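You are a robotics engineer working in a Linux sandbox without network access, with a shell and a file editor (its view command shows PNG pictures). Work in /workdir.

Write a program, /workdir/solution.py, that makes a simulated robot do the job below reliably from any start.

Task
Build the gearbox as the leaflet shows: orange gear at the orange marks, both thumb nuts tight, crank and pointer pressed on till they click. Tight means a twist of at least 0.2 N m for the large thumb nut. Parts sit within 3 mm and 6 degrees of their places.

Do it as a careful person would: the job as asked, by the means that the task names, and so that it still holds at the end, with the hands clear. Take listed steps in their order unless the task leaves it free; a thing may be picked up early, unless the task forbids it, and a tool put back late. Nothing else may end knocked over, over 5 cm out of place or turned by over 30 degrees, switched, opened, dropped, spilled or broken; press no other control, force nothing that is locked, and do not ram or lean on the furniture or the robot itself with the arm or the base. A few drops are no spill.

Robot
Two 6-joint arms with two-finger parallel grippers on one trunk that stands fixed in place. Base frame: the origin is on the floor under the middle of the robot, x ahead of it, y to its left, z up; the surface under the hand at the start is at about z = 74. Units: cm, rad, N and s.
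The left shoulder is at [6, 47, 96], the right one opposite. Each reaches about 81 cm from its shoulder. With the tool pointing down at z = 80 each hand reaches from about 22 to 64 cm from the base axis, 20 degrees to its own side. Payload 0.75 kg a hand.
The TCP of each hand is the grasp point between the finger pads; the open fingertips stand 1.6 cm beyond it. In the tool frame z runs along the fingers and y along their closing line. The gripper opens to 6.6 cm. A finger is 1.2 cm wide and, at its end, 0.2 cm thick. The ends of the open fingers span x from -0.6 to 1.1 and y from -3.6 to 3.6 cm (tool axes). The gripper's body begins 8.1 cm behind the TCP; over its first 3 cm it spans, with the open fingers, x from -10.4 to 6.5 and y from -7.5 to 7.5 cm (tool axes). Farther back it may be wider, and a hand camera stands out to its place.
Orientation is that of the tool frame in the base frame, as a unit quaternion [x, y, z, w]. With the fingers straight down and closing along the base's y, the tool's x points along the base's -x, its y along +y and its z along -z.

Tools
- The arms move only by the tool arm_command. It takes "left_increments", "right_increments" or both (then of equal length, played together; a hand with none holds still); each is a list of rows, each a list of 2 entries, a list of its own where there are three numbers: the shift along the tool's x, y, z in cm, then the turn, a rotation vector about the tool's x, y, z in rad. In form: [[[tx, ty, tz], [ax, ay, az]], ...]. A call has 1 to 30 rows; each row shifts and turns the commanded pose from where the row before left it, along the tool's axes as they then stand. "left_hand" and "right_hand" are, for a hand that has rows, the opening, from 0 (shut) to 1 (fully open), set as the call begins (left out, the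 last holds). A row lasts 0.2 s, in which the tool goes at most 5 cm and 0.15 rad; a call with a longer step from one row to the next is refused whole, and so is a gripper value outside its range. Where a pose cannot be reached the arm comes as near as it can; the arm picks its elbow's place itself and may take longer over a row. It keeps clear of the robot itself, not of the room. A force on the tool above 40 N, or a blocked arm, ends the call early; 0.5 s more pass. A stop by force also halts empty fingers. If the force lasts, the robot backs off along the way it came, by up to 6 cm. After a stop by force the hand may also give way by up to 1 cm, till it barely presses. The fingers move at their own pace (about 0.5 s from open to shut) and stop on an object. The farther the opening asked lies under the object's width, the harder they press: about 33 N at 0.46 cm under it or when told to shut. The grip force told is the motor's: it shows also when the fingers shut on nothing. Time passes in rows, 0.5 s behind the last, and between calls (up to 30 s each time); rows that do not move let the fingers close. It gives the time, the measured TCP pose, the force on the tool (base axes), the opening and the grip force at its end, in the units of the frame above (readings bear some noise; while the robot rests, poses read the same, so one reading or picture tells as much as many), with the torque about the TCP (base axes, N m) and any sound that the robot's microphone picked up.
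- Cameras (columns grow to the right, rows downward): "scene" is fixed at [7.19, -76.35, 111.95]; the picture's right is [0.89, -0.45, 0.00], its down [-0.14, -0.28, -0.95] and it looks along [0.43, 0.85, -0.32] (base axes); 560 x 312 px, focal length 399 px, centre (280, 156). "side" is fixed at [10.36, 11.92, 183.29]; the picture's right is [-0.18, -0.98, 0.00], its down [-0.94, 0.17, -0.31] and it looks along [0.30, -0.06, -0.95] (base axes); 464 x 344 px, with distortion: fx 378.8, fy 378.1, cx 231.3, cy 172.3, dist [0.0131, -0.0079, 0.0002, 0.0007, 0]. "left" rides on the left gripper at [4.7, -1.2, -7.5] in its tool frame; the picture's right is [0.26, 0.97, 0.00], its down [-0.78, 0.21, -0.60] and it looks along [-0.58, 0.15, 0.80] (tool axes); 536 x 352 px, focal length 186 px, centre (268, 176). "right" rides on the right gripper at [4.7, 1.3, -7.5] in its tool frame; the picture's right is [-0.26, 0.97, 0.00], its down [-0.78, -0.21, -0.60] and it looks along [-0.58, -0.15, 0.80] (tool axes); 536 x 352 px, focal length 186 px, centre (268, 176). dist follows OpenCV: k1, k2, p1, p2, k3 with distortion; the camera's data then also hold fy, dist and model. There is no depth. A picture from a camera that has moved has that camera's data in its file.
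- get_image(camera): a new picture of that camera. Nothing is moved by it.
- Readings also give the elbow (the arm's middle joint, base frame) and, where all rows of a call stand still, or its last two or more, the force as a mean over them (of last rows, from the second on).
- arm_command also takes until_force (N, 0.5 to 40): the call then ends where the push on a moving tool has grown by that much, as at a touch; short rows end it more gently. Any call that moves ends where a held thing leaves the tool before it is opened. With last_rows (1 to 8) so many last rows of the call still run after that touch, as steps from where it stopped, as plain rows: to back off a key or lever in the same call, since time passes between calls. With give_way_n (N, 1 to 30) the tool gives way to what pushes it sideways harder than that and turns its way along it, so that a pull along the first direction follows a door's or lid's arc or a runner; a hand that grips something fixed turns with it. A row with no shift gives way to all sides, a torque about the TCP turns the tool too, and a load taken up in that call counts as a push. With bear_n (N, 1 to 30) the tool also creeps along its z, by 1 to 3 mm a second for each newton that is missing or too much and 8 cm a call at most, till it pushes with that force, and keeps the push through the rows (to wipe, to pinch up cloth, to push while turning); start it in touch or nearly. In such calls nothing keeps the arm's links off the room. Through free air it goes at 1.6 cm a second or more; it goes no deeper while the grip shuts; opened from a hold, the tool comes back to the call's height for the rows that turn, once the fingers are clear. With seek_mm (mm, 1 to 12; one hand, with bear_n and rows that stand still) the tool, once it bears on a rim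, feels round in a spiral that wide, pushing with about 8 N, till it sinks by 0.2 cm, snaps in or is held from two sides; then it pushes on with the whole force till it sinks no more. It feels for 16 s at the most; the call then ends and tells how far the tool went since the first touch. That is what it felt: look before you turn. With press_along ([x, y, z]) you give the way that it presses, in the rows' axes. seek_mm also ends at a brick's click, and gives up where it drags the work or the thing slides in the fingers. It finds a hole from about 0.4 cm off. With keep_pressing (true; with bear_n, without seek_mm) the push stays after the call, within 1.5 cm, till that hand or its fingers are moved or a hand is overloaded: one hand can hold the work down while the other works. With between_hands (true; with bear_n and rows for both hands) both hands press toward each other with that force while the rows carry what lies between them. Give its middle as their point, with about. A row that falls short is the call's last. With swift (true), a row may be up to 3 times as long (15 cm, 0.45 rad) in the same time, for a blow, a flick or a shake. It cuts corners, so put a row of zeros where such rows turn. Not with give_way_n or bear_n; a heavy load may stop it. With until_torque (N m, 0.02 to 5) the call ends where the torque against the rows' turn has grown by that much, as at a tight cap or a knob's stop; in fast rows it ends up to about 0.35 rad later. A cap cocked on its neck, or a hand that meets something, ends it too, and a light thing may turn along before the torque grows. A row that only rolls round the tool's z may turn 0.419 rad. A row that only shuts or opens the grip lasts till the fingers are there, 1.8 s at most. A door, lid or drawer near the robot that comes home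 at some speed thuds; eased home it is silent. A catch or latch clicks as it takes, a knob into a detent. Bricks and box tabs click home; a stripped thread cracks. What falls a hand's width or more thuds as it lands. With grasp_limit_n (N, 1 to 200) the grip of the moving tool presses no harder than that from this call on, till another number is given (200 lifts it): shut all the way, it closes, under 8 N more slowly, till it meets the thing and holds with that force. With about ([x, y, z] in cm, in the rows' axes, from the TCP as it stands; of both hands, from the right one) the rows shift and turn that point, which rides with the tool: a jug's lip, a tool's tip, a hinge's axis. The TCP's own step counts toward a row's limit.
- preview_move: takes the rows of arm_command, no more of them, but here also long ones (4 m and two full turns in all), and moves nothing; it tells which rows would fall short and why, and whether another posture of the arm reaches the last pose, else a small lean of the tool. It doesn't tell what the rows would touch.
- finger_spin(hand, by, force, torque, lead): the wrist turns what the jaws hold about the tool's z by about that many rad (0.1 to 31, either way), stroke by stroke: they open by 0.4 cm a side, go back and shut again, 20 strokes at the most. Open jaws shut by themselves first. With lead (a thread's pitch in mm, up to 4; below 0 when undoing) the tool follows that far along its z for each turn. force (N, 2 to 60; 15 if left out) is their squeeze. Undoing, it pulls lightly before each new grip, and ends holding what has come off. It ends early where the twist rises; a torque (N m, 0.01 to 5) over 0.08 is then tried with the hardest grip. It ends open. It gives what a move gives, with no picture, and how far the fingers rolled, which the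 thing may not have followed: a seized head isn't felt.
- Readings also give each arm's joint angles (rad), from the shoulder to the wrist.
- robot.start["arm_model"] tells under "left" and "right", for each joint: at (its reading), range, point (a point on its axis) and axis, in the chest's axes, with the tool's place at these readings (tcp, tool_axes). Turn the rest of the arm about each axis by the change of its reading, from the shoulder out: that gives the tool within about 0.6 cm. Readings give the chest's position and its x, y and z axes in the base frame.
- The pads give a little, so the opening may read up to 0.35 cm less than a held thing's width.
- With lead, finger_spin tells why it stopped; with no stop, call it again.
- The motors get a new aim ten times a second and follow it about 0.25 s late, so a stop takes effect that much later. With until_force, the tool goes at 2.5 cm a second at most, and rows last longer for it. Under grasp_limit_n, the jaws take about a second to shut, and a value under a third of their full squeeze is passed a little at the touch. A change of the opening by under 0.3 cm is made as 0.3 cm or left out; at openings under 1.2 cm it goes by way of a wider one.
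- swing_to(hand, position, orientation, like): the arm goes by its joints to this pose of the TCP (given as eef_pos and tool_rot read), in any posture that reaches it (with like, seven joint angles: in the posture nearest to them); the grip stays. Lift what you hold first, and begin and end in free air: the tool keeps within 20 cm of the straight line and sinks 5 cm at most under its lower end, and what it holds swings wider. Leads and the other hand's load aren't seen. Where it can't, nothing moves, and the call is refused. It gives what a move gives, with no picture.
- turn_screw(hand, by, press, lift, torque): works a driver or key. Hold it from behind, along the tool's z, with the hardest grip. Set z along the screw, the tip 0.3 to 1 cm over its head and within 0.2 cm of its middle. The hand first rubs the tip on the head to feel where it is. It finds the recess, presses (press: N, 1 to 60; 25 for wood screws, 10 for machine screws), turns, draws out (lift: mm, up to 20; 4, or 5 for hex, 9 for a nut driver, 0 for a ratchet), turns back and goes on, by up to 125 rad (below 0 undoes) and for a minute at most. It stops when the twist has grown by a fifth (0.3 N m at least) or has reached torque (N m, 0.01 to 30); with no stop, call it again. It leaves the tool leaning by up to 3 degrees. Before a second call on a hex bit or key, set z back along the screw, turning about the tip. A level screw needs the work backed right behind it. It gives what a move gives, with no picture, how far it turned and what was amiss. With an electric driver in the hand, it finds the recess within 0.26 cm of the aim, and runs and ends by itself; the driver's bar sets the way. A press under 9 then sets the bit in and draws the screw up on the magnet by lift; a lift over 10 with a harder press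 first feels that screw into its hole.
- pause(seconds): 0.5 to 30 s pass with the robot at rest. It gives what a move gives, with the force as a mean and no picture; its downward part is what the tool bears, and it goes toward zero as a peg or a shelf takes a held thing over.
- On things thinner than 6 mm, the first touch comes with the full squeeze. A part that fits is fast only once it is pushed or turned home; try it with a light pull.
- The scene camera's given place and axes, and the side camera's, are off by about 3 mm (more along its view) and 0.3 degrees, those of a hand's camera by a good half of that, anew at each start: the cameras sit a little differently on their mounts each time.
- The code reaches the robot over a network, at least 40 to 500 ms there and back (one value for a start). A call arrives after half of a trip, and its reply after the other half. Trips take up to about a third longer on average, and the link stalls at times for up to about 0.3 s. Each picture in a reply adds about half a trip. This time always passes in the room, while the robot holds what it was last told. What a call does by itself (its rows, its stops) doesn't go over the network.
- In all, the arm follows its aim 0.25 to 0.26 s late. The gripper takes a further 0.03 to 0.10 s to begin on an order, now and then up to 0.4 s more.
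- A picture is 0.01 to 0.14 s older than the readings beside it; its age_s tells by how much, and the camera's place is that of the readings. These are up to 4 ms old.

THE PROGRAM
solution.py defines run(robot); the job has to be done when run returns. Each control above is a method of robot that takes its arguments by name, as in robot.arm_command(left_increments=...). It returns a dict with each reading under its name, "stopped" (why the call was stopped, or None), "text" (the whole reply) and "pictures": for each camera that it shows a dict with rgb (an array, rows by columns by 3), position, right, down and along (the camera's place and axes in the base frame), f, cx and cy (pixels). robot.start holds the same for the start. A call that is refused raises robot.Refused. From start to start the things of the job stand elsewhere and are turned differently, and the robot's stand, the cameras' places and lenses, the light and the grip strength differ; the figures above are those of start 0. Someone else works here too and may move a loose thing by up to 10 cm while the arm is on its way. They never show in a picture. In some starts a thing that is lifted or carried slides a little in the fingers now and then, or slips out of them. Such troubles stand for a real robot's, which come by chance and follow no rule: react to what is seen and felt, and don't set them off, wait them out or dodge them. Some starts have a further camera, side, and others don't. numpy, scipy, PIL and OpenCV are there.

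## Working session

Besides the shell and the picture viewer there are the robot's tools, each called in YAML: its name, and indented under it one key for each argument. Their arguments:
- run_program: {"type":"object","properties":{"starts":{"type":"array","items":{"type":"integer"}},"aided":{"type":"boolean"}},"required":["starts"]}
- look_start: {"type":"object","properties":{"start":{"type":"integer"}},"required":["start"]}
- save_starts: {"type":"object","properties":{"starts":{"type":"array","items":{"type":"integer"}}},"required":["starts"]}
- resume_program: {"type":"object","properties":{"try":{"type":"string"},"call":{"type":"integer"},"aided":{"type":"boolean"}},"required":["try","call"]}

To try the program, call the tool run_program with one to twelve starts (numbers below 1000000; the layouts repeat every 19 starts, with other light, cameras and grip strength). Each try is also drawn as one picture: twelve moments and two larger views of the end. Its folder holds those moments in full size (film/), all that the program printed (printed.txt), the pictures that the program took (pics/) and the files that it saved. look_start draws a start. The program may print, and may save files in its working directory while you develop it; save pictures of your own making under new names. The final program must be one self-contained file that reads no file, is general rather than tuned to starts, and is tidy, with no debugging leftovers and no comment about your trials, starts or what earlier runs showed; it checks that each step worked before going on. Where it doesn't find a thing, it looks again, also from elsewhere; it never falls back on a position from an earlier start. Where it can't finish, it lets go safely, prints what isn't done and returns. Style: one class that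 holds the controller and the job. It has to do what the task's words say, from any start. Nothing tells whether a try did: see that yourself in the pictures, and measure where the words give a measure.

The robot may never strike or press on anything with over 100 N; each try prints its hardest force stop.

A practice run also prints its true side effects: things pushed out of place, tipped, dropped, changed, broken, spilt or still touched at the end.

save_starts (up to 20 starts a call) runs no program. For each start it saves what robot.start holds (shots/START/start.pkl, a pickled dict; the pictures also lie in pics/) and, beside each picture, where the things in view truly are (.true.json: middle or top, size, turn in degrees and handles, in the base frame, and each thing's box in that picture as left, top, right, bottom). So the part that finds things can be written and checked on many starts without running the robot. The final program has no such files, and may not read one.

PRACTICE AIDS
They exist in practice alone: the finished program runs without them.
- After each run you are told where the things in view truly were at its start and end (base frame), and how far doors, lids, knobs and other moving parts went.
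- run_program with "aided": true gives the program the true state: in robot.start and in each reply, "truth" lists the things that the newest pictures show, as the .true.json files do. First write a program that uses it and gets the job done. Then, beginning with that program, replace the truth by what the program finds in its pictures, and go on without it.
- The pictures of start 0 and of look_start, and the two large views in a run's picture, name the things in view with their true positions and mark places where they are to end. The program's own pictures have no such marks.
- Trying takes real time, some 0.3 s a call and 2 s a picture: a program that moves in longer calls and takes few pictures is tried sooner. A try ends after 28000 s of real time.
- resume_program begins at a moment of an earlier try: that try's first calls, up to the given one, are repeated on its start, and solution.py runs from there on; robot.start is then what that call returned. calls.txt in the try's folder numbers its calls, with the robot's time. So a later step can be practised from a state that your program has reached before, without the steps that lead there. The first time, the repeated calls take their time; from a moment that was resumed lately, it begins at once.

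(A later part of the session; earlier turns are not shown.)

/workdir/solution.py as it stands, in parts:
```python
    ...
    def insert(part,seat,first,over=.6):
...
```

run_program:
  starts: [5,9]
  aided: true

```text
start 5: the program ran to its end; ended at 395 s after 312 calls; force stops 0; side effects: gb gear2 is still touched; picture: runs/007_start5/film.png
truly, at the start (base frame, cm): gearbox base middle [46.2, 1.4, 79.0], turned -91.0 degrees; orange gear shaft middle [56.0, 33.6, 79.0], turned 0.0 degrees; blue gear shaft middle [35.6, 18.0, 77.8], turned 173.0 degrees; yellow gear shaft middle [36.1, 9.5, 77.8], turned 166.0 degrees; green gear shaft middle [36.1, 37.8, 78.6], turned -24.0 degrees; red-sealed bearing middle [50.6, -18.6, 75.3], turned -93.0 degrees; red-sealed bearing middle [50.3, -23.5, 75.3], turned -93.0 degrees; red-sealed bearing middle [50.0, -28.5, 75.3], turned -93.0 degrees; red-sealed bearing middle [49.7, -33.5, 75.3], turned -93.0 degrees; red-sealed bearing middle [44.4, -18.2, 75.3], turned -93.0 degrees; red-sealed bearing middle [44.1, -23.2, 75.3], turned -93.0 degrees; red-sealed bearing middle [43.8, -28.2, 75.3], turned -93.0 degrees; red-sealed bearing middle [43.5, -33.2, 75.3], turned -93.0 degrees; bearing bridge middle [56.3, -28.9, 75.8], turned -93.0 degrees; pillar sleeve middle [64.0, 31.5, 76.5], turned -28.0 degrees; pillar sleeve middle [34.8, -6.4, 76.5], turned 58.0 degrees
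truly, at the end (base frame, cm): gearbox base middle [46.2, 1.4, 79.0], turned -91.0 degrees; orange gear shaft middle [46.2, 7.3, 79.7], turned 9.0 degrees; blue gear shaft middle [46.0, 3.3, 78.9], turned 173.0 degrees; yellow gear shaft middle [11.4, -2.9, 16.3], turned 79.0 degrees; green gear shaft middle [46.1, -4.7, 79.9], turned -105.0 degrees; red-sealed bearing middle [46.1, -0.6, 76.1], turned -119.0 degrees; red-sealed bearing middle [46.0, -4.6, 76.3], turned 178.0 degrees; red-sealed bearing middle [50.0, -28.5, 75.3], turned -93.0 degrees; red-sealed bearing middle [49.7, -33.5, 75.3], turned -93.0 degrees; red-sealed bearing middle [46.3, 7.4, 76.1], turned -121.0 degrees; red-sealed bearing middle [46.2, 3.4, 76.1], turned -3.0 degrees; red-sealed bearing middle [43.8, -28.1, 75.3], turned -93.0 degrees; red-sealed bearing middle [43.5, -33.1, 75.3], turned -93.0 degrees; bearing bridge middle [56.3, -28.9, 75.8], turned -93.0 degrees; pillar sleeve middle [46.4, 11.5, 78.6], turned -62.0 degrees; pillar sleeve middle [46.0, -8.8, 78.6], turned 73.0 degrees
real 504.22937417030334

start 9: the program ran to its end; ended at 436 s after 281 calls; force stops 0; side effects: none; picture: runs/007_start9/film.png
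truly, at the start (base frame, cm): gearbox base middle [45.4, -6.2, 79.0], turned -87.0 degrees; orange gear shaft middle [55.5, 16.7, 79.0], turned -62.0 degrees; blue gear shaft middle [34.4, -2.0, 77.8], turned 96.0 degrees; yellow gear shaft middle [33.2, 23.2, 77.8], turned -67.0 degrees; green gear shaft middle [42.8, 40.7, 78.6], turned -139.0 degrees; red-sealed bearing middle [49.6, -23.3, 75.3], turned -92.0 degrees; red-sealed bearing middle [49.4, -28.3, 75.3], turned -92.0 degrees; red-sealed bearing middle [49.3, -33.2, 75.3], turned -92.0 degrees; red-sealed bearing middle [49.2, -38.2, 75.3], turned -92.0 degrees; red-sealed bearing middle [43.4, -23.1, 75.3], turned -92.0 degrees; red-sealed bearing middle [43.2, -28.1, 75.3], turned -92.0 degrees; red-sealed bearing middle [43.1, -33.1, 75.3], turned -92.0 degrees; red-sealed bearing middle [43.0, -38.1, 75.3], turned -92.0 degrees; bearing bridge middle [55.6, -33.4, 75.8], turned -92.0 degrees; pillar sleeve middle [51.2, 28.1, 76.9], turned -70.0 degrees; pillar sleeve middle [51.6, 42.2, 76.5], turned -120.0 degrees
truly, at the end (base frame, cm): gearbox base middle [45.4, -6.2, 79.0], turned -87.0 degrees; orange gear shaft middle [49.5, -0.6, 78.7], turned -86.0 degrees; blue gear shaft middle [45.1, -4.2, 78.9], turned 94.0 degrees; yellow gear shaft middle [45.5, -8.5, 79.0], turned 163.0 degrees; green gear shaft middle [43.1, -16.7, 79.1], turned 179.0 degrees; red-sealed bearing middle [45.3, -4.2, 76.1], turned -145.0 degrees; red-sealed bearing middle [45.8, -12.2, 76.3], turned 153.0 degrees; red-sealed bearing middle [49.3, -33.2, 75.3], turned -92.0 degrees; red-sealed bearing middle [49.2, -38.2, 75.3], turned -92.0 degrees; red-sealed bearing middle [45.3, -0.1, 76.7], turned -81.0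 degrees; red-sealed bearing middle [45.5, -8.2, 76.1], turned -115.0 degrees; red-sealed bearing middle [43.1, -33.1, 75.3], turned -92.0 degrees; red-sealed bearing middle [43.0, -38.1, 75.3], turned -92.0 degrees; bearing bridge middle [55.6, -33.4, 75.8], turned -92.0 degrees; pillar sleeve middle [45.0, 4.0, 78.6], turned -87.0 degrees; pillar sleeve middle [51.6, 42.2, 76.5], turned -120.0 degrees
real 503.06838846206665
```

```bash
cd /workdir/runs/007_start5 && ls && head -150 log.txt
```

```text
bearings.pkl
calls.txt
film
film.png
gears.pkl
log.txt
ov
pics
printed.txt
sleeves.pkl
solution.py
[1 5s]   move l n=22 err mm [ 0.  -1.5  4.9] dq [ 10. -17.  -3. -20.   1.  13.] F [ 2. -1.  1.] open 6.6
[3 8s]   move r n=13 err mm [2.1 1.6 6.1] dq [  3. -15.  -9.   3.  -1.  -2.] F [2. 1. 1.] open 6.6
[5 13s]   move l n=18 err mm [ 0.5 -0.4  7.5] dq [  2. -16.   4.  -4.  -5.  -6.] F [-2.  0.  1.] open 6.6
[6 13s]   look l 
[7 16s]   move l n=12 err mm [ 2.2 -1.8 11. ] dq [  2. -15.  -8.  -2.   2.  -5.] F [ 0. -0.  1.] open 6.6
[8 16s]   look l 
[9 21s]   move l n=19 err mm [-1.2 -3.7  7.9] dq [ -5. -13.  -2.  -2.  -2.   4.] F [-1. -1.  2.] open 6.6
[10 21s]   look l yell:0.7
[11 26s]   move l n=23 err mm [-1.7 -1.2  2. ] dq [  6. -15.   5. -15.  -2.  17.] F [ 1. -0.  0.] open 6.6
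[12 31s]   move r n=19 err mm [2.3 2.  6.9] dq [  5.  -7.  -8. -20.  -2.  21.] F [2. 1. 1.] open 6.6
[13 31s]   look r blue:0.7
[14 34s]   move r n=14 err mm [ 3.8 -1.8  2.6] dq [ -3.   5. -17. -11.  12.  -1.] F [1. 3. 0.] open 6.6
[15 34s]   look r 
[16 39s]   move r n=20 err mm [ 2.9 -1.4  8.1] dq [ -2. -10.  -9.  -9.   9.  -1.] F [0. 0. 1.] open 6.6
[17 39s]   look r 
[18 45s]   move r n=24 err mm [-3.   2.1  2. ] dq [  3. -19.   9.   9.  -1.   1.] F [2. 1. 1.] open 6.6
[18 45s] PLAN bearing right cost 2.98 tilt 29.000000000000004 [ 44.527 -18.194  74.887]
[19 51s]   move r n=24 err mm [2.9 0.4 5.2] dq [ -1. -11.   1.   4.  -7.  -6.] F [-0.  1.  1.] open 3.69
[20 51s]   look r 
[21 53s]   move r n=6 err mm [ 2.7 -0.   2.5] dq [-2. -5.  0.  5. -7. -6.] F [0. 1. 1.] open 3.69
[22 53s]   look r 
[23 54s]   move r n=4 err mm [ 2.1 -0.4  2.1] dq [-2. -4. -1. -0. -3. -2.] F [0. 1. 1.] open 3.69
[24 54s]   look r 
[25 56s]   move r n=3 err mm [ 0.  -0.6  0. ] dq [ 0. -1. -0. -8.  0.  6.] F [-1. -1.  2.] open 3.69
[26 56s]   look r 
[28 57s]   look r bear:1.0
[29 59s]   move r n=7 err mm [0.1 0.9 3.1] dq [ 2. -8.  2. -1. -1.  7.] F [ 3.  2. -2.] open 2.45
[30 59s]   look r bear:1.0
[30 59s] HELD bearing in base [19.53 -1.28  3.65] axis [-0.004 -0.008] | est [ 44.37 -18.14  78.04] | true ([44.4, -18.1, 78.1], 0, [77.6, 78.5])
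[30 59s] in hand [ 0.088 -0.019 -0.018] [0.001 0.008] 2.45
[32 66s]   move r n=31 err mm [-0.2  1.2 -0.1] dq [  2.  13. -29. -12.  23.   1.] F [0. 1. 1.] open 2.45
[33 66s]   look r bear:1.0 blue:0.4
[34 68s]   move r n=5 err mm [ 2.8 -2.  -0.2] dq [ -3.   6. -15. -13.  14.   6.] F [-3. -4.  1.] open 2.45
[35 68s]   look r bear:1.0 blue:0.7
[36 70s]   move r n=3 err mm [ 3.1 -0.   2.8] dq [ -1.   7. -25. -19.  18.  12.] F [ 4.  5. -1.] open 2.45
[37 70s]   look r bear:1.0 blue:0.6
[38 71s]   move r n=3 err mm [ 2.2 -0.6  0.5] dq [ -1.   6. -16. -12.  12.   3.] F [ 5.  6. -2.] open 2.45
[39 71s]   look r bear:1.0 blue:0.3
[39 71s] ABOVE bearing in base [-5.93  0.24  2.44] axis [-0.007 -0.006] | est [46.5   7.22 76.84] | true ([46.5, 7.3, 76.8], 1, [76.4, 77.3])
[40 73s]   move r n=6 err mm [2.8 0.1 9. ] dq [ -2. -13.  -4. -10.   8.   1.] F [-6. -9.  8.] open 2.45
[41 73s]   look r bear:1.0 oran:0.7 blue:0.0
[41 73s] DOWN bearing in base [-6.03  0.33  2.09] axis [ 0.007 -0.015] | est [46.59  7.31 76.49] | true ([46.6, 7.4, 76.5], 1, [76.0, 76.9])
[42 74s]   move r n=2 err mm [0.6 0.7 0.1] dq [ 0. -0.  2.  2. -8. -1.] F [-4. -5.  6.] open 2.45
[44 76s]   move r n=5 err mm [1.2 0.3 3.1] dq [-0. -2. -6. -6.  4. -1.] F [ 0. -0. -2.] open 3.35
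[45 76s]   look r blue:0.7
[46 76s]   look r 
[46 76s] LEFT bearing in base [-6.01  0.08  1.81] axis [ 0.05  -0.124] | est [46.3   7.28 76.22] | true ([46.3, 7.4, 76.2], 10, [75.5, 76.9])
[46 76s]  base in base [0. 0. 0.] axis [-0. -0.] | est [46.13  1.29 79.  ] | true ([46.2, 1.4, 79.0], 0, [74.0, 83.9])
[46 76s] PLAN bearing right cost 1.91 tilt 22.0 [ 44.139 -23.28   74.871]
[48 85s]   move r n=31 err mm [-0.7 -2.2  1.4] dq [-5. -9.  8.  9. -3. -2.] F [0. 0. 1.] open 3.75
[49 85s]   look r 
[50 86s]   move r n=5 err mm [-0.2  0.6  0.9] dq [ 1. -2.  0.  1.  0.  2.] F [-2. -3.  1.] open 3.75
[51 86s]   look r 
[52 88s]   move r n=4 err mm [ 0.1 -0.7  0.1] dq [-2. -3.  6. -7. -8. 10.] F [2. 1. 2.] open 3.75
[53 88s]   look r 
[54 89s]   move r n=3 err mm [-0.2 -0.3  0.6] dq [-0. -2.  1. -0.  1.  2.] F [-2. -2.  0.] open 3.75
[55 89s]   look r 
[57 90s]   look r bear:1.0
[58 92s]   move r n=7 err mm [2.1 2.2 5.5] dq [  1. -11.  -3.   0.  -1.  -1.] F [-0.  1. -2.] open 2.45
[59 92s]   look r bear:1.0
[59 92s] HELD bearing in base [24.34 -1.14  3.91] axis [ 0.007 -0.005] | est [ 44.4  -23.01  78.29] | true ([44.4, -22.9, 78.3], 1, [77.9, 78.7])
[59 92s] in hand [-0.033 -0.023 -0.028] [0.004 0.005] 2.45
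[61 101s]   move r n=33 err mm [-0.1  0.8 -0.4] dq [ 1.  3. -5. -1.  1. -5.] F [0. 1. 1.] open 2.45
[62 101s]   look r bear:1.0
[63 103s]   move r n=5 err mm [-0.3 -2.6 -1.8] dq [-1. -1.  4. -7.  5.  4.] F [-1. -2.  0.] open 2.45
[64 103s]   look r bear:1.0
[65 104s]   move r n=3 err mm [4.  1.5 4.6] dq [ -1.  -1. -10.  -8.  -4.   4.] F [-0.  0.  2.] open 2.45
[66 104s]   look r bear:0.9
[67 106s]   move r n=3 err mm [ 1.2 -0.4  0.4] dq [-1. -1.  0. -5. -3.  1.] F [1. 0. 0.] open 2.45
[68 106s]   look r bear:1.0
[68 106s] ABOVE bearing in base [-1.96  0.13  2.43] axis [ 0.    -0.005] | est [46.29  3.24 76.83] | true ([46.3, 3.4, 76.8], 0, [76.4, 77.2])
[69 107s]   move r n=6 err mm [0.7 0.1 7.9] dq [ -1. -11.  -7.  -2.  18.   2.] F [ -9. -13.  11.] open 2.45
[70 107s]   look r bear:1.0
[70 107s] DOWN bearing in base [-2.03  0.07  1.97] axis [ 0.026 -0.006] | est [46.23  3.31 76.38] | true ([46.2, 3.4, 76.4], 1, [75.9, 76.8])
[71 108s]   move r n=2 err mm [ 0. -0.  0.] dq [-0. -0.  0.  0. -0. -0.] F [ -9. -12.  12.] open 2.45
[73 111s]   move r n=5 err mm [ 0.4  2.4 -0.2] dq [  2.  16. -32.  -4.  22.   3.] F [-0.  1. -3.] open 3.35
[74 111s]   look r 
[75 111s]   look r 
[75 111s] LEFT bearing in base [-1.98  0.02  1.72] axis [ 0.063 -0.064] | est [46.15  3.24 76.13] | true ([46.2, 3.4, 76.1], 6, [75.5, 76.7])
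[75 111s]  base in base [0. 0. 0.] axis [ 0. -0.] | est [46.11  1.28 79.01] | true ([46.2, 1.4, 79.0], 0, [74.0, 83.9])
[75 111s] PLAN bearing right cost 1.19 tilt 14.999999999999998 [ 50.644 -18.669  74.904]
[76 117s]   move r n=27 err mm [ 0.5 -2.1 -0.8] dq [-6. -1.  6.  9. -6. -2.] F [ 0. -1.  1.] open 3.75
[77 117s]   look r 
[78 119s]   move r n=5 err mm [-1.4 -1.8 -1.1] dq [-3.  1.  1.  5.  9.  0.] F [-2. -1.  1.] open 3.75
[79 119s]   look r 
[80 120s]   move r n=3 err mm [-0.2  0.7  1.4] dq [-0. -2. -2.  7.  5. -2.] F [ 1. -0.  1.] open 3.75
[81 120s]   look r 
[82 122s]   move r n=3 err mm [-1.3  0.3  0.5] dq [-0. -2.  0.  7.  6. -0.] F [-0. -1.  1.] open 3.75
[83 122s]   look r 
[85 123s]   look r bear:1.0
[86 125s]   move r n=7 err mm [1.3 2.9 6.4] dq [  2. -12.   0.   6.  -5.  -3.] F [ 3.  1. -2.] open 2.45
[87 125s]   look r bear:1.0
[87 125s] HELD bearing in base [19.48  5.06  4.03] axis [ 0.004 -0.009] | est [ 50.72 -18.31  78.43] | true ([50.8, -18.1, 78.4], 1, [77.9, 78.8])
[87 125s] in hand [-0.015 -0.023  0.031] [0.009 0.006] 2.45
[88 131s]   move r n=26 err mm [-1.9  3.8 -0.1] dq [ 6.  3. -4.  0. -5. -6.] F [0. 1. 1.] open 2.45
[89 131s]   look r bear:1.0
[90 132s]   move r n=5 err mm [-1.8 -0.  -2.5] dq [ 3. -0. 10. -3. -8.  1.] F [-1. -2.  1.] open 2.45
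[91 132s]   look r bear:1.0
[92 134s]   move r n=2 err mm [-1.8 -0.7 -1. ] dq [ 2. -3.  9. -2. -2. -2.] F [-2. -4.  0.] open 2.45
[93 134s]   look r bear:1.0 brid:0.7
[94 135s]   move r n=2 err mm [ 0.4  0.8 -0.6] dq [ 1.  3. -3. -5. -2. -0.] F [-3. -5.  1.] open 2.45
[95 135s]   look r bear:1.0
[95 135s] ABOVE bearing in base [1.91 0.06 2.36] axis [-0.    -0.006] | est [46.12 -0.63 76.76] | true ([46.2, -0.5, 76.7], 0, [76.3, 77.1])
[96 136s]   move r n=5 err mm [1.  0.6 8.8] dq [ -1. -14.  -2.   2.  11.  -4.] F [-6. -5. 12.] open 2.45
[97 136s]   look r bear:1.0
[97 136s] DOWN bearing in base [1.92 0.08 2.06] axis [ 0.02  -0.037] | est [46.12 -0.65 76.47] | true ([46.2, -0.5, 76.4], 3, [75.9, 76.9])
[98 137s]   move r n=2 err mm [0. 0. 0.] dq [ 0.  0. -0.  0.  0. -0.] F [-6. -6. 12.] open 2.45
[100 140s]   move r n=5 err mm [0.4 0.2 3.1] dq [ 0. -2. -7. -1.  9.  2.] F [-0. -0. -2.] open 3.35
[101 140s]   look r 
[102 140s]   look r 
[102 140s] LEFT bearing in base [1.83 0.09 1.86] axis [ 0.154 -0.023] | est [46.14 -0.62 76.26] | true ([46.1, -0.4, 76.3], 15, [75.5, 77.2])
[102 140s]  base in base [0. 0. 0.] axis [-0.  0.] | est [46.1   1.28 79.01] | true ([46.2, 1.4, 79.0], 0, [74.0, 83.9])
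[102 140s] PLAN bearing right cost 3.79 tilt 29.000000000000004 [ 50.344 -23.718  74.891]
[104 148s]   move r n=34 err mm [ 1.5 -1.2 -0. ] dq [ -5.   0.   3.  17.  -6. -11.] F [ 1. -0.  1.] open 3.75
[105 148s]   look r 
[106 150s]   move r n=5 err mm [-0.5 -0.3 -0.1] dq [-2.  0.  1.  8.  4.  6.] F [-3.  0.  1.] open 3.75
[107 150s]   look r slee:0.7
[108 151s]   move r n=3 err mm [1.7 0.4 1.5] dq [ 0. -2. -0.  6. -6.  5.] F [-1. -1.  1.] open 3.75
[109 151s]   look r 
[110 153s]   move r n=3 err mm [-0.2  1.   0.5] dq [  1.  -1.   1.   8.   0. -11.] F [-1.  0.  2.] open 3.75
[111 153s]   look r 
[113 154s]   look r bear:1.0
[114 156s]   move r n=7 err mm [1.2 0.7 3. ] dq [-0. -6.  1. 10. -2. -4.] F [ 3.  1. -2.] open 2.45
[115 156s]   look r bear:1.0
[115 156s] HELD bearing in base [24.8   4.93  3.65] axis [ 0.003 -0.008] | est [ 50.45 -23.63  78.03] | true ([50.4, -23.4, 78.1], 0, [77.6, 78.5])
[115 156s] in hand [-0.056 -0.024 -0.069] [0.002 0.004] 2.45
[117 166s]   move r n=42 err mm [ 0.9 -0.3  0.3] dq [-0. -2.  5. -8. -7.  4.] F [0. 0. 1.] open 2.45
[118 166s]   look r bear:1.0 bear:0.4
[119 167s]   move r n=5 err mm [ 1.2 -2.4 -1.2] dq [-3. -1.  9. -8. -7.  9.] F [-2. -1.  1.] open 2.45
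[120 167s]   look r bear:1.0 bear:0.6
[121 169s]   move r n=3 err mm [-0.  -3.2 -3.8] dq [-2.  4.  7. -5. -1.  3.] F [-2. -2.  1.] open 2.45
[122 169s]   look r bear:1.0 bear:0.6
[123 170s]   move r n=2 err mm [ 0.  -2.3 -1.4] dq [-0.  1.  4. -6.  4.  4.] F [-3. -3.  0.] open 2.45
[124 170s]   look r bear:1.0 bear:0.7 bear:0.6
[124 170s] ABOVE bearing in base [6.24 0.01 2.27] axis [-0.009 -0.003] | est [45.97 -4.96 76.67] | true ([46.0, -4.8, 76.7], 1, [76.3, 77.1])
[125 171s]   move r n=5 err mm [ 0.8 -0.3  7.6] dq [  0.  -8. -10.   3.  24. -10.] F [ -9. -10.  12.] open 2.45
[126 171s]   look r bear:0.1 bear:1.0 bear:0.7 bear:0.6
[126 171s] DOWN bearing in base [6.05 0.05 1.97] axis [-0.008 -0.003] | est [46.01 -4.77 76.37] | true ([46.0, -4.6, 76.4], 1, [75.9, 76.8])
[127 172s]   move r n=2 err mm [ 0. -0.  0.] dq [ 0.  1. -3.  0.  3. -1.] F [ -8. -10.  11.] open 2.45
[129 175s]   move r n=5 err mm [-1.5  0.7 -0.4] dq [ 2.  0. -1.  6.  2. -4.] F [-0.  0. -2.] open 3.35
[130 175s]   look r bear:0.2 bear:0.5
[131 175s]   look r bear:0.2 bear:0.5
[131 175s] LEFT bearing in base [6.03 0.03 1.93] axis [ 0.    -0.008] | est [45.99 -4.75 76.33] | true ([46.0, -4.6, 76.3], 1, [75.9, 76.7])
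[131 175s]  base in base [0. 0. 0.] axis [-0.  0.] | est [46.1   1.27 79.01] | true ([46.2, 1.4, 79.0], 0, [74.0, 83.9])
[131 175s] SAVED bearings
[131 175s] PLAN orange gear left cost 0.12 tilt 8.0 [55.946 33.683 74.409]
[132 182s]   move r n=30 err mm [0.9 2.7 1. ] dq [ -1.  -7.   4.  14. -12.  -8.] F [2. 1. 1.] open 3.35
[133 186s]   move l n=20 err mm [ 0.9 -3.   2.2] dq [ -1.  -1.  -6. -13.   0.   3.] F [0. 0. 1.] open 2.01
[134 186s]   look l 
[135 188s]   move l n=5 err mm [-0.3 -2.1  0.8] dq [  1.  -2.   1. -16.  -2.   3.] F [ 0. -0.  1.] open 2.01
```

View /workdir/runs/007_start5/film.png

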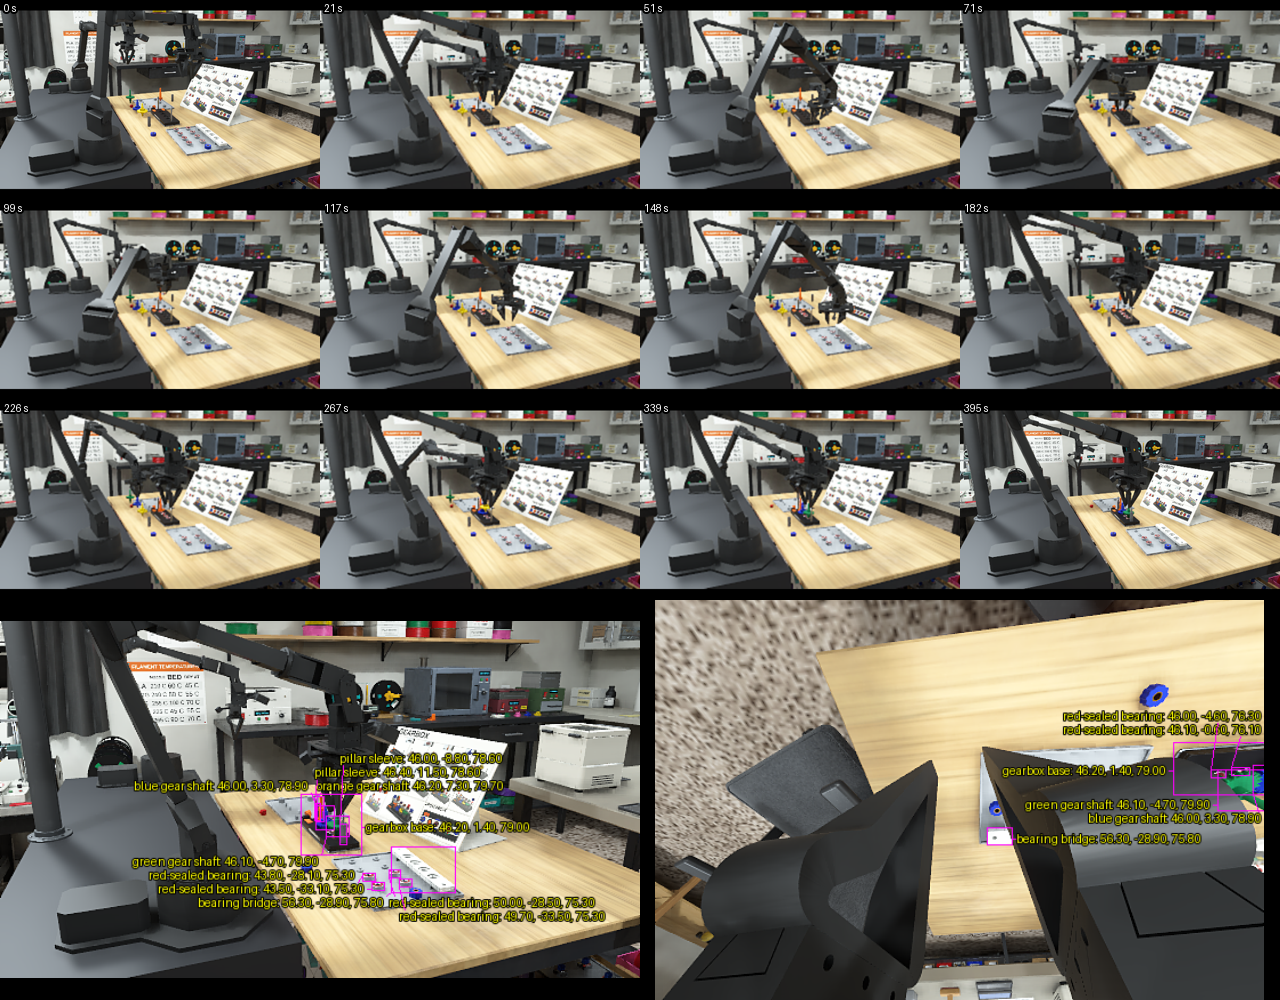

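```bash
cd /workdir/runs/007_start5 && sed -n 150,400p log.txt | cut -c1-220
```

```text
[135 188s]   move l n=5 err mm [-0.3 -2.1  0.8] dq [  1.  -2.   1. -16.  -2.   3.] F [ 0. -0.  1.] open 2.01
[136 188s]   look l 
[137 190s]   move l n=4 err mm [-1.2 -2.6 -1.2] dq [ -2.   3.  -2. -10.   3.  -1.] F [-1.  1.  1.] open 2.01
[138 190s]   look l 
[139 191s]   move l n=3 err mm [ 0.3 -2.5  0.7] dq [ -1.   2.  -6. -12.   4.  11.] F [ 0. -0.  1.] open 2.01
[140 191s]   look l 
[142 192s]   look l oran:0.9
[143 194s]   move l n=7 err mm [ 0.  -0.3  1.1] dq [-1. -3.  2.  1. -3.  1.] F [ 1. -0. -2.] open 0.84
[144 194s]   look l oran:0.9
[144 194s] HELD orange gear in base [-32.1    9.05   3.  ] axis [-0.002 -0.001] | est [55.9  33.16 81.68] | true ([56.0, 33.3, 81.7], 1, [77.0, 86.3])
[144 194s] in hand [-0.09   0.068 -0.092] [ 0.004 -0.005] 0.84
[145 200s]   move l n=28 err mm [ 1.3 -0.5  5.7] dq [ 1. -8. -4. -1.  1.  3.] F [ 1. -0.  1.] open 0.84
[146 200s]   look l oran:0.8
[147 202s]   move l n=6 err mm [-0.9 -1.6  3. ] dq [-2. -5. -1. -2.  1. -0.] F [-1.  1.  1.] open 0.84
[148 202s]   look l oran:0.8
[149 204s]   move l n=4 err mm [ 0.7 -0.6  0.2] dq [-1.  1. -2.  4. -3. -1.] F [-2.  0.  0.] open 0.84
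[150 204s]   look l oran:0.9
[151 205s]   move l n=2 err mm [-0.7 -0.2 -0.6] dq [-1.  4. -6. -0.  8.  1.] F [-1.  1.  1.] open 0.84
[152 205s]   look l oran:0.9
[152 205s] ABOVE orange gear in base [-6.03 -0.12  2.75] axis [0.002 0.004] | est [46.15  7.29 81.41] | true ([46.2, 7.4, 81.4], 1, [76.7, 86.0])
[153 207s]   move l n=6 err mm [ 0.5 -0.8  3.6] dq [-0. -2. -9. -1.  9. -0.] F [ 1. -1.  8.] open 0.84
[154 207s]   look l oran:0.9
[154 207s] ENTER orange gear in base [-5.91  0.02  2.13] axis [-0.004  0.002] | est [46.28  7.2  80.79] | true ([46.3, 7.3, 80.7], 1, [76.0, 85.4])
[155 209s]   move l n=7 err mm [ 3.7 -5.1 12.8] dq [ -4. -13. -17.   6.   1. -11.] F [ 1. -0.  9.] open 0.84
[156 209s]   look l oran:0.3
[156 209s] DOWN orange gear in base [-5.36  0.61  1.63] axis [-0.016 -0.024] | est [46.74  6.7  80.29] | true ([46.5, 7.1, 80.3], 5, [75.5, 85.0])
[157 210s]   move l n=2 err mm [-0.1  0.  -0.4] dq [-0.  0.  1.  0. -1. -0.] F [ 1. -1.  8.] open 0.84
[159 213s]   move l n=5 err mm [ 1.2 -0.8  4.1] dq [-0. -4. -6.  2.  2. -2.] F [-1.  0. -2.] open 1.74
[160 213s]   look l 
[161 213s]   look l 
[161 213s] LEFT orange gear in base [-5.9   0.1   0.86] axis [ 0.022 -0.028] | est [46.22  7.08 79.52] | true ([46.2, 7.3, 79.7], 2, [75.0, 84.4])
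[161 213s]  base in base [0. 0. 0.] axis [ 0. -0.] | est [46.11  1.28 79.01] | true ([46.2, 1.4, 79.0], 0, [74.0, 83.9])
[161 213s] PLAN blue gear left cost 0.48 tilt 8.0 [35.517 17.903 73.956]
[162 218s]   move l n=21 err mm [-0.1  2.2 -0.7] dq [ 2. -2.  7.  5. -3.  0.] F [ 0. -0.  1.] open 2.01
[163 218s]   look l 
[164 220s]   move l n=5 err mm [-0.   1.2  0.7] dq [-0. -4.  3.  6.  0.  1.] F [ 1. -0.  1.] open 2.01
[165 220s]   look l 
[166 221s]   move l n=4 err mm [-1.4 -0.  -0.2] dq [-2.  1. -1. -2.  7.  1.] F [-0.  1.  1.] open 2.01
[167 221s]   look l oran:0.7
[168 223s]   move l n=3 err mm [-0.4 -0.8  0.4] dq [-1.  1. -3. -2.  4.  3.] F [0. 0. 1.] open 2.01
[169 223s]   look l oran:0.7
[171 224s]   look l blue:1.0
[172 226s]   move l n=7 err mm [ 0.6 -0.7  2.2] dq [-1. -4. -3.  1.  3. -6.] F [-0. -0. -3.] open 0.84
[173 226s]   look l blue:1.0
[173 226s] HELD blue gear in base [-16.3  -10.9    2.64] axis [ 0.001 -0.014] | est [35.55 17.82 80.51] | true ([35.6, 17.9, 80.6], 1, [76.7, 84.5])
[173 226s] in hand [-0.043  0.083 -0.015] [-0.001 -0.011] 0.84
[175 234s]   move l n=32 err mm [ 1.3 -0.1  2.3] dq [ 1. -5.  2.  1. -5.  0.] F [-0. -1.  1.] open 0.84
[176 234s]   look l blue:0.9
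[177 235s]   move l n=5 err mm [-1.1 -0.1 -2.6] dq [-3.  6. -4.  5.  4. -6.] F [-3.  2.  0.] open 0.84
[178 235s]   look l blue:0.9
[179 236s]   move l n=2 err mm [ 0.1 -1.1  1. ] dq [-2.  3. -9.  3.  5.  1.] F [ 4. -5. -0.] open 0.84
[180 236s]   look l blue:0.9
[181 238s]   move l n=3 err mm [-1.9 -0.2 -1.5] dq [-1. -4. 12. -4. -7. -2.] F [-3.  2. -0.] open 0.84
[182 238s]   look l blue:0.8
[182 238s] ABOVE blue gear in base [-1.97 -0.18  2.65] axis [-0.003  0.002] | est [45.99  3.26 80.51] | true ([46.0, 3.4, 80.5], 0, [76.6, 84.4])
[183 240s]   move l n=5 err mm [-0.2 -1.2  5.3] dq [-1. -7. -5. -1.  7. -3.] F [-5.  5.  1.] open 0.84
[184 240s]   look l blue:0.8
[184 240s] ENTER blue gear in base [-1.85 -0.03  2.29] axis [-0.007 -0.003] | est [46.12  3.15 80.15] | true ([46.2, 3.3, 80.1], 0, [76.3, 84.0])
[185 242s]   move l n=8 err mm [ 2.5 -3.5 13.9] dq [ -1. -18. -11.   1.   4.  -3.] F [-3.  2. 10.] open 0.84
[186 242s]   look l oran:0.4 blue:0.3
[186 242s] DOWN blue gear in base [-1.52  0.38  1.75] axis [-0.018 -0.016] | est [46.47  2.85 79.6 ] | true ([46.4, 3.2, 79.6], 4, [75.5, 83.8])
[187 243s]   move l n=2 err mm [ 0.  -0.1 -0.1] dq [-0.  1. -1.  0.  0. -0.] F [-2.  1.  9.] open 0.84
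[189 246s]   move l n=5 err mm [ 1.  -1.   3.2] dq [ -0.   2. -14.   1.   9.   1.] F [ 2. -1. -2.] open 1.74
[190 246s]   look l blue:0.7
[191 246s]   look l blue:0.7
[191 246s] LEFT blue gear in base [-1.84  0.06  0.97] axis [-0.001 -0.046] | est [46.05  3.11 78.83] | true ([46.0, 3.2, 78.9], 5, [74.8, 83.1])
[191 246s]  base in base [0. 0. 0.] axis [-0.  0.] | est [46.13  1.27 79.01] | true ([46.2, 1.4, 79.0], 0, [74.0, 83.9])
[191 246s] PLAN yellow gear left cost 0.92 tilt 14.999999999999998 [36.023  9.441 73.949]
[192 252s]   move l n=24 err mm [-1.  -1.6  2.2] dq [-4. -4. -1. -0.  1. -1.] F [-0. -0.  2.] open 2.01
[193 252s]   look l 
[194 253s]   move l n=5 err mm [-2.  -0.8 -1. ] dq [-4. -1.  7. -2. -9.  4.] F [-0. -0.  1.] open 2.01
[195 253s]   look l 
[196 254s]   move l n=3 err mm [-0.8 -1.1 -0.4] dq [-3.  1.  0. -1. -3.  2.] F [-0. -1.  1.] open 2.01
[197 254s]   look l 
[198 256s]   move l n=3 err mm [-0.9 -0.8  0.4] dq [-3. -1.  1.  1. -0.  1.] F [ 0. -1.  0.] open 2.01
[199 256s]   look l 
[201 257s]   look l yell:0.9
[202 259s]   move l n=7 err mm [1.7 0.8 1.6] dq [ 4. -3. -0.  0.  0.  6.] F [ 0. -0. -3.] open 0.84
[203 259s]   look l yell:0.9 slee:0.7
[203 259s] HELD yellow gear in base [ -8.01 -10.12   2.62] axis [ 0.007 -0.012] | est [36.16  9.48 80.49] | true ([36.2, 9.6, 80.6], 1, [76.7, 84.5])
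[203 259s] in hand [0.006 0.061 0.061] [ 0.002 -0.005] 0.84
[204 266s]   move l n=30 err mm [2.5 1.6 1.1] dq [ 5.  2. -7. -1.  5. -2.] F [-1.  1.  0.] open 0.84
[205 266s]   look l yell:0.9
[206 267s]   move l n=5 err mm [ 1.2 -0.2  4.9] dq [  2.  -1. -15.  -3.  13.   4.] F [-4.  4.  5.] open 0.84
[207 267s]   look l yell:0.8
[208 269s]   move l n=4 err mm [ 2.2 -2.5  8.4] dq [ -1.  -4. -18.   4.   7.  -3.] F [ 0. -2.  6.] open 0.84
[209 269s]   look l yell:0.2
[210 270s]   move l n=4 err mm [ 1.6 -4.6  7.8] dq [-1. -7. -9. -6. -9.  5.] F [ 2. -3.  6.] open 0.84
[211 270s]   look l blue:0.7 yell:0.1
[211 270s] ABOVE yellow gear in base [2.63 0.33 3.62] axis [-0.023 -0.014] | est [46.35 -1.29 81.47] | true ([45.8, -0.6, 81.6], 15, [76.8, 86.3])
[212 273s]   move l n=10 err mm [-3.6 -4.8 -1. ] dq [ -9.  -1.   8.  -2. -16.  -5.] F [ 1. -4.  4.] open 0.84
[213 273s]   look l blue:0.3 yell:0.0
[213 273s] ENTER yellow gear in base [ 2.56 -0.31  1.6 ] axis [-0.01  -0.004] | est [45.75 -1.25 79.46] | true ([44.8, -0.1, 79.8], 27, [74.5, 85.1])
[214 275s]   move l n=6 err mm [-1.5 -7.2 10.4] dq [ -9. -12.  -7.  -1.  -6.  -5.] F [-2.  2. 10.] open 0.84
[215 275s]   look l blue:0.4 yell:0.0
[215 275s] DOWN yellow gear in base [ 2.89 -0.01  1.43] axis [-0.021 -0.015] | est [46.   -1.54 79.28] | true ([45.0, -0.3, 79.6], 29, [74.3, 85.0])
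[216 276s]   move l n=2 err mm [-0.   0.1  0. ] dq [ 0.  1. -3. -1.  3.  1.] F [-3.  1. 10.] open 0.84
[218 279s]   move l n=5 err mm [6.1 3.4 1.3] dq [ 10.  10. -24.   3.  16.  -2.] F [ 0. -0. -2.] open 1.74
[219 279s]   look l blue:0.7 yell:0.0
[220 279s]   look l blue:0.7 yell:0.0
[220 279s] LEFT yellow gear in base [ 2.9  -0.16  0.97] axis [-0.018 -0.01 ] | est [45.87 -1.56 78.82] | true ([26.3, 5.0, 76.3], 122, [70.8, 81.9])
[220 279s]  base in base [0. 0. 0.] axis [-0.  0.] | est [46.13  1.26 79.01] | true ([46.2, 1.4, 79.0], 0, [74.0, 83.9])
[220 279s] PLAN green gear left cost 2.22 tilt 29.000000000000004 [36.1 37.8 74. ]
[221 286s]   !! arm_command None {'heard': 'thud'}
[222 286s]   move l n=31 err mm [-3.9  0.  -8.3] dq [  2.  15.  11.  -9. -18.  13.] F [ 0. -1.  2.] open 2.05
[223 286s]   look l 
[224 288s]   move l n=4 err mm [-3.5 -0.2 -6.8] dq [  1.  13.   7. -10. -14.  12.] F [ 1. -0.  1.] open 2.05
[225 288s]   look l 
[226 289s]   move l n=3 err mm [-2.1 -0.8 -5.3] dq [ -1.  11.   8.   6. -18.  -8.] F [0. 0. 1.] open 2.05
[227 289s]   look l 
[228 290s]   move l n=2 err mm [-1.9 -1.6 -2.5] dq [ -0.   2.   4.  -9. -13.   8.] F [-2.  0.  1.] open 2.05
[229 290s]   look l 
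[231 291s]   look l gree:0.9
[232 293s]   move l n=7 err mm [-1.3 -1.2  0.5] dq [  2. -11.   8.  -9. -15.   5.] F [ 0.  0. -3.] open 0.84
[233 293s]   look l gree:1.0
[233 293s] HELD green gear in base [-35.87 -10.87   2.49] axis [-0.027  0.003] | est [36.14 37.5  81.18] | true ([36.1, 37.5, 81.3], 1, [76.5, 86.0])
[233 293s] in hand [0.262 0.029 0.276] [ 0. -0.] 0.84
[235 302s]   move l n=37 err mm [-1.6 -0.5  3.4] dq [-3. -6. -0.  4.  7. -3.] F [0. 0. 1.] open 0.84
[236 302s]   look l yell:0.0 gree:0.9
[237 304s]   move l n=5 err mm [-1.  -0.3  1.1] dq [-2. -3.  3.  1. -0. -2.] F [-1.  0.  1.] open 0.84
[238 304s]   look l yell:0.0 gree:0.9
[239 305s]   move l n=3 err mm [-0.5 -0.  -1.4] dq [-1.  1.  4.  3. -4. -3.] F [-2.  2.  0.] open 0.84
[240 305s]   look l yell:0.0 gree:0.9
[241 306s]   move l n=2 err mm [-0.4 -0.4 -1.2] dq [ -1.   6. -10.  -1.  11.  -0.] F [-2.  2. -0.] open 0.84
[242 306s]   look l yell:0.0 gree:0.9
[242 306s] ABOVE green gear in base [ 5.96 -0.09  2.69] axis [0.005 0.006] | est [45.93 -4.73 81.35] | true ([45.9, -4.5, 81.4], 1, [76.7, 86.1])
[243 308s]   move l n=6 err mm [ 0.6 -0.4  0.6] dq [  1.   4. -12.  -2.  10.   5.] F [-1.  1.  1.] open 0.84
[244 308s]   look l yell:0.0 gree:0.9
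[244 308s] ENTER green gear in base [6.02 0.01 1.79] axis [0.003 0.003] | est [46.01 -4.77 80.44] | true ([46.0, -4.5, 80.5], 1, [75.8, 85.2])
[245 310s]   move l n=6 err mm [ 2.3 -2.7  8.4] dq [ -0.  -6. -13.   4.   4.   0.] F [1. 0. 8.] open 0.84
[246 310s]   look l yell:0.0 gree:0.8
[246 310s] DOWN green gear in base [6.32 0.28 1.17] axis [-0.022 -0.023] | est [46.16 -4.96 79.82] | true ([46.1, -4.7, 79.9], 1, [75.2, 84.6])
[247 312s]   move l n=2 err mm [ 0.1 -0.1 -0.1] dq [ 0.  1. -1. -0.  0.  0.] F [-1.  1.  7.] open 0.84
[249 314s]   move l n=5 err mm [0.1 0.4 0.2] dq [-0. -2.  4.  2. -2. -3.] F [ 0.  0. -2.] open 1.74
[250 314s]   look l yell:0.0
[251 314s]   look l yell:0.0
[251 314s] LEFT green gear in base [6.14 0.09 1.13] axis [0.015 0.015] | est [46.15 -4.95 79.79] | true ([46.1, -4.7, 79.9], 1, [75.2, 84.7])
[251 314s]  base in base [0. 0. 0.] axis [-0.  0.] | est [46.14  1.26 79.01] | true ([46.2, 1.4, 79.0], 0, [74.0, 83.9])
[251 314s] SAVED gears
[251 314s] PLAN sleeve left cost 0.41 tilt 14.999999999999998 [63.998 31.272 73.986]
[252 320s]   move l n=24 err mm [-1.7 -1.5 -3.7] dq [-1.  5.  2. -8. -1. -2.] F [ 0. -0.  2.] open 2.73
[253 320s]   look l 
[254 322s]   move l n=4 err mm [-1.6 -0.7 -2.1] dq [-1.  2.  2. -5.  3. -3.] F [ 0. -0.  1.] open 2.73
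[255 322s]   look l 
[256 323s]   move l n=3 err mm [-1.6 -1.3 -1.3] dq [-1.  1.  1. -8.  3. -1.] F [-1.  0.  2.] open 2.73
[257 323s]   look l 
[258 324s]   move l n=3 err mm [-0.7 -1.  -2.6] dq [ 0.  6. -3. -8.  2.  3.] F [-0.  1.  1.] open 2.73
[259 324s]   look l 
[261 325s]   look l slee:1.0
[262 327s]   move l n=7 err mm [ 0.1 -0.3 -3.6] dq [  0.  15. -19.  -4.  16.   0.] F [ 0. -1. -2.] open 1.46
[263 327s]   look l slee:1.0
[263 327s] HELD sleeve in base [-30.29  17.05   2.1 ] axis [0.007 0.023] | est [64.   31.09 78.63] | true ([63.9, 31.3, 78.6], 1, [76.1, 81.2])
[263 327s] in hand [-0.022  0.033  0.231] [ 0.01  -0.005] 1.46
[264 332s]   move l n=21 err mm [1.5 1.7 2.6] dq [ 3. -6.  3.  3. -2.  2.] F [-1.  1.  1.] open 1.46
[265 332s]   look l blue:0.7 yell:0.0 slee:0.9
[266 334s]   move l n=5 err mm [ 1.2 -0.3  3.4] dq [ 1. -7.  3.  2. -8.  0.] F [-0.  0.  1.] open 1.46
[267 334s]   look l yell:0.0 slee:0.8
[268 336s]   move l n=4 err mm [ 0.6 -1.   0.5] dq [ 1.  1. -2. -5. -3.  7.] F [-1. -0.  2.] open 1.46
[269 336s]   look l yell:0.0 slee:0.7
[270 337s]   move l n=2 err mm [ 1.4 -0.3  1.2] dq [ 1.  1. -7.  0.  3.  6.] F [-0.  0.  2.] open 1.46
[271 337s]   look l yell:0.0 gree:0.7 slee:0.8
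[271 337s] ABOVE sleeve in base [-10.18   0.13  10.27] axis [0.002 0.   ] | est [46.54 11.42 86.78] | true ([46.5, 11.6, 86.7], 1, [84.2, 89.2])
[272 339s]   move l n=7 err mm [-0.3  0.1 -0.9] dq [-1.  3. -2.  3.  3.  4.] F [ 0. -0.  2.] open 1.46
[273 339s]   look l base:0.7 yell:0.0 slee:0.9
[273 339s] ENTER sleeve in base [-10.23  -0.01   9.01] axis [0.008 0.002] | est [46.4  11.46 85.52] | true ([46.4, 11.6, 85.5], 1, [82.9, 88.0])
[274 345s]   move l n=26 err mm [ 1.1 -1.2  6.3] dq [ -0. -10.  -5.  -1.   8.   7.] F [-4.  2.  8.] open 1.46
[275 345s]   look l base:0.6 oran:0.7 slee:0.2
[275 345s] DOWN sleeve in base [-10.12   0.12   2.1 ] axis [-0.004 -0.004] | est [46.51 11.38 78.62] | true ([46.4, 11.5, 78.6], 0, [76.1, 81.1])
[276 346s]   move l n=2 err mm [ 0. -0.  0.] dq [ 0. -0.  0.  0.  0.  0.] F [-5.  4.  8.] open 1.46
[278 349s]   move l n=5 err mm [ 0.6 -1.4  2.3] dq [-0. -4. -0. -3. -4.  4.] F [ 2. -1. -1.] open 2.36
[279 349s]   look l base:0.5 oran:0.7 yell:0.0 slee:0.4
[280 349s]   look l base:0.5 yell:0.0 slee:0.5
[280 349s] LEFT sleeve in base [-10.08  -0.01   1.32] axis [-0.     0.048] | est [46.51 11.32 77.83] | true ([46.4, 11.5, 78.6], 0, [76.1, 81.1])
[280 349s]  base in base [0. 0. 0.] axis [-0.  0.] | est [46.15  1.25 79.01] | true ([46.2, 1.4, 79.0], 0, [74.0, 83.9])
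[280 349s] PLAN sleeve right cost 0.17 tilt 8.0 [34.773 -6.663 73.993]
[281 354s]   move l n=23 err mm [-0.2  1.6 -1.9] dq [ 8. -1.  7. -1. -9. 10.] F [ 2. -0.  0.] open 2.36
[282 360s]   move r n=24 err mm [0.3 0.3 0. ] dq [  2.  -3.   6.  -5. -12.  -2.] F [1. 1. 1.] open 2.76
[283 360s]   look r oran:0.5 yell:0.0
[284 362s]   move r n=5 err mm [-0.4 -0.5 -1.1] dq [ 2.  3. -2. -7.  5.  6.] F [-1. -3.  1.] open 2.76
[285 362s]   look r yell:0.0
[286 363s]   move r n=3 err mm [ 1.   0.2 -0.2] dq [  1.   3.  -6. -10.   4.  11.] F [-1. -1.  1.] open 2.76
[287 363s]   look r 
[288 364s]   move r n=3 err mm [1.4 1.8 2. ] dq [ 1.  0. -8. -3.  3.  5.] F [0. 1. 1.] open 2.76
[289 364s]   look r 
[291 366s]   look r slee:1.0
[292 368s]   move r n=7 err mm [ 0.6 -1.1 -0.9] dq [-1.  1.  1. -4.  1.  6.] F [ 1. -0. -2.] open 1.49
[293 368s]   look r slee:1.0
[293 368s] HELD sleeve in base [  8.27 -11.1    2.41] axis [0.001 0.003] | est [34.83 -6.75 78.91] | true ([34.9, -6.6, 78.9], 0, [76.4, 81.4])
[293 368s] in hand [-0.246  0.024 -0.142] [ 0.007 -0.008] 1.49
[294 372s]   move r n=18 err mm [-0.1  3.   2.4] dq [ 2.  1. -9.  5.  1. -6.] F [-0. -0.  2.] open 1.49
[295 372s]   look r slee:0.5
[296 374s]   move r n=5 err mm [-0.1  1.5  1.1] dq [ -1.  -1.  -0.   9.  -4. -12.] F [ 0. -0.  0.] open 1.49
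[297 374s]   look r slee:0.5
[298 375s]   move r n=3 err mm [ 0.1  1.2 -0.1] dq [ 3.  4. -7. -4.  4.  1.] F [ 1. -0.  1.] open 1.49
[299 375s]   look r slee:0.5
[300 376s]   move r n=2 err mm [-1.4  0.6 -1.1] dq [ 3.  3. -2. -2.  5.  2.] F [ 4.  4. -1.] open 1.49
[301 376s]   look r slee:0.6
[301 376s] ABOVE sleeve in base [10.17 -0.14 10.05] axis [-0.004  0.002] | est [45.74 -8.94 86.54] | true ([45.8, -8.7, 86.5], 1, [84.0, 89.0])
[302 378s]   move r n=6 err mm [-0.2 -0.4  0.1] dq [-1. -4.  8.  3. -7. -6.] F [-2. -0.  2.] open 1.49
[303 378s]   look r slee:0.4
[303 378s] ENTER sleeve in base [10.22 -0.04  9.12] axis [ 0.001 -0.002] | est [45.83 -9.   85.62] | true ([45.9, -8.8, 85.6], 1, [83.1, 88.1])
[304 384s]   move r n=26 err mm [ 0.7 -0.9  5.5] dq [ -6. -13.   6.  12.   1.  -9.] F [-3. -2.  8.] open 1.49
[305 384s]   look r slee:0.2
[305 384s] DOWN sleeve in base [10.19  0.05  2.16] axis [0.012 0.001] | est [45.92 -8.99 78.66] | true ([46.0, -8.8, 78.6], 1, [76.1, 81.1])
[306 385s]   move r n=2 err mm [-0.  0.  0.] dq [ 0.  0. -0.  0.  0.  0.] F [-5. -4.  8.] open 1.49
[308 388s]   move r n=5 err mm [ 0.6  1.3 -1.6] dq [ 0.  6. -6.  3. -1. -4.] F [ 1.  2. -1.] open 2.39
[309 388s]   look r slee:0.3
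[310 388s]   look r slee:0.3
[310 388s] LEFT sleeve in base [10.33 -0.02  1.54] axis [0.005 0.004] | est [45.86 -9.12 78.04] | true ([46.0, -8.8, 78.6], 0, [76.1, 81.1])
[310 388s]  base in base [0. 0. 0.] axis [-0.  0.] | est [46.14  1.22 79.01] | true ([46.2, 1.4, 79.0], 0, [74.0, 83.9])
[310 388s] SAVED sleeves
[311 390s]   move l n=4 err mm [-1.5  2.5 -6.8] dq [12. 18.  9. -3. -2. 14.] F [-2.  0. -1.] open 2.36
[312 395s]   move r n=26 err mm [-2.9  1.9 -2.8] dq [ -6. -11.  19.  19. -15. -10.] F [2. 0. 0.] open 2.39
```

```bash
cd /workdir && cat tools/sheet.py; cd runs/007_start5 && python -c "
import sys; sys.path.insert(0,'/workdir/tools')
import cv2,numpy as np
ims=[cv2.imread(f'ov/{n:04d}.jpg') for n in (26,30,39,41,46,70,75,102)]
print(ims[0].shape)
ims=[i[40:440,250:850] for i in ims]
cv2.imwrite('/workdir/view/a.png',np.vstack([np.hstack(ims[k:k+2]) for k in range(0,8,2)]))
"
```

```text
import cv2,numpy as np,sys
def sheet(files,cols,scale=1,labels=None):
    ims=[cv2.imread(f) if isinstance(f,str) else f for f in files]
    ims=[cv2.resize(i,None,fx=scale,fy=scale,interpolation=cv2.INTER_CUBIC) for i in ims]
    h=max(i.shape[0] for i in ims); w=max(i.shape[1] for i in ims)
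    rows=(len(ims)+cols-1)//cols
    out=np.zeros((rows*h,cols*w,3),np.uint8)
    for k,i in enumerate(ims):
        r,c=divmod(k,cols); out[r*h:r*h+i.shape[0],c*w:c*w+i.shape[1]]=i
        if labels: cv2.putText(out,str(labels[k]),(c*w+5,r*h+20),0,0.6,(0,255,255),2)
    return out
(500, 1072, 3)
```

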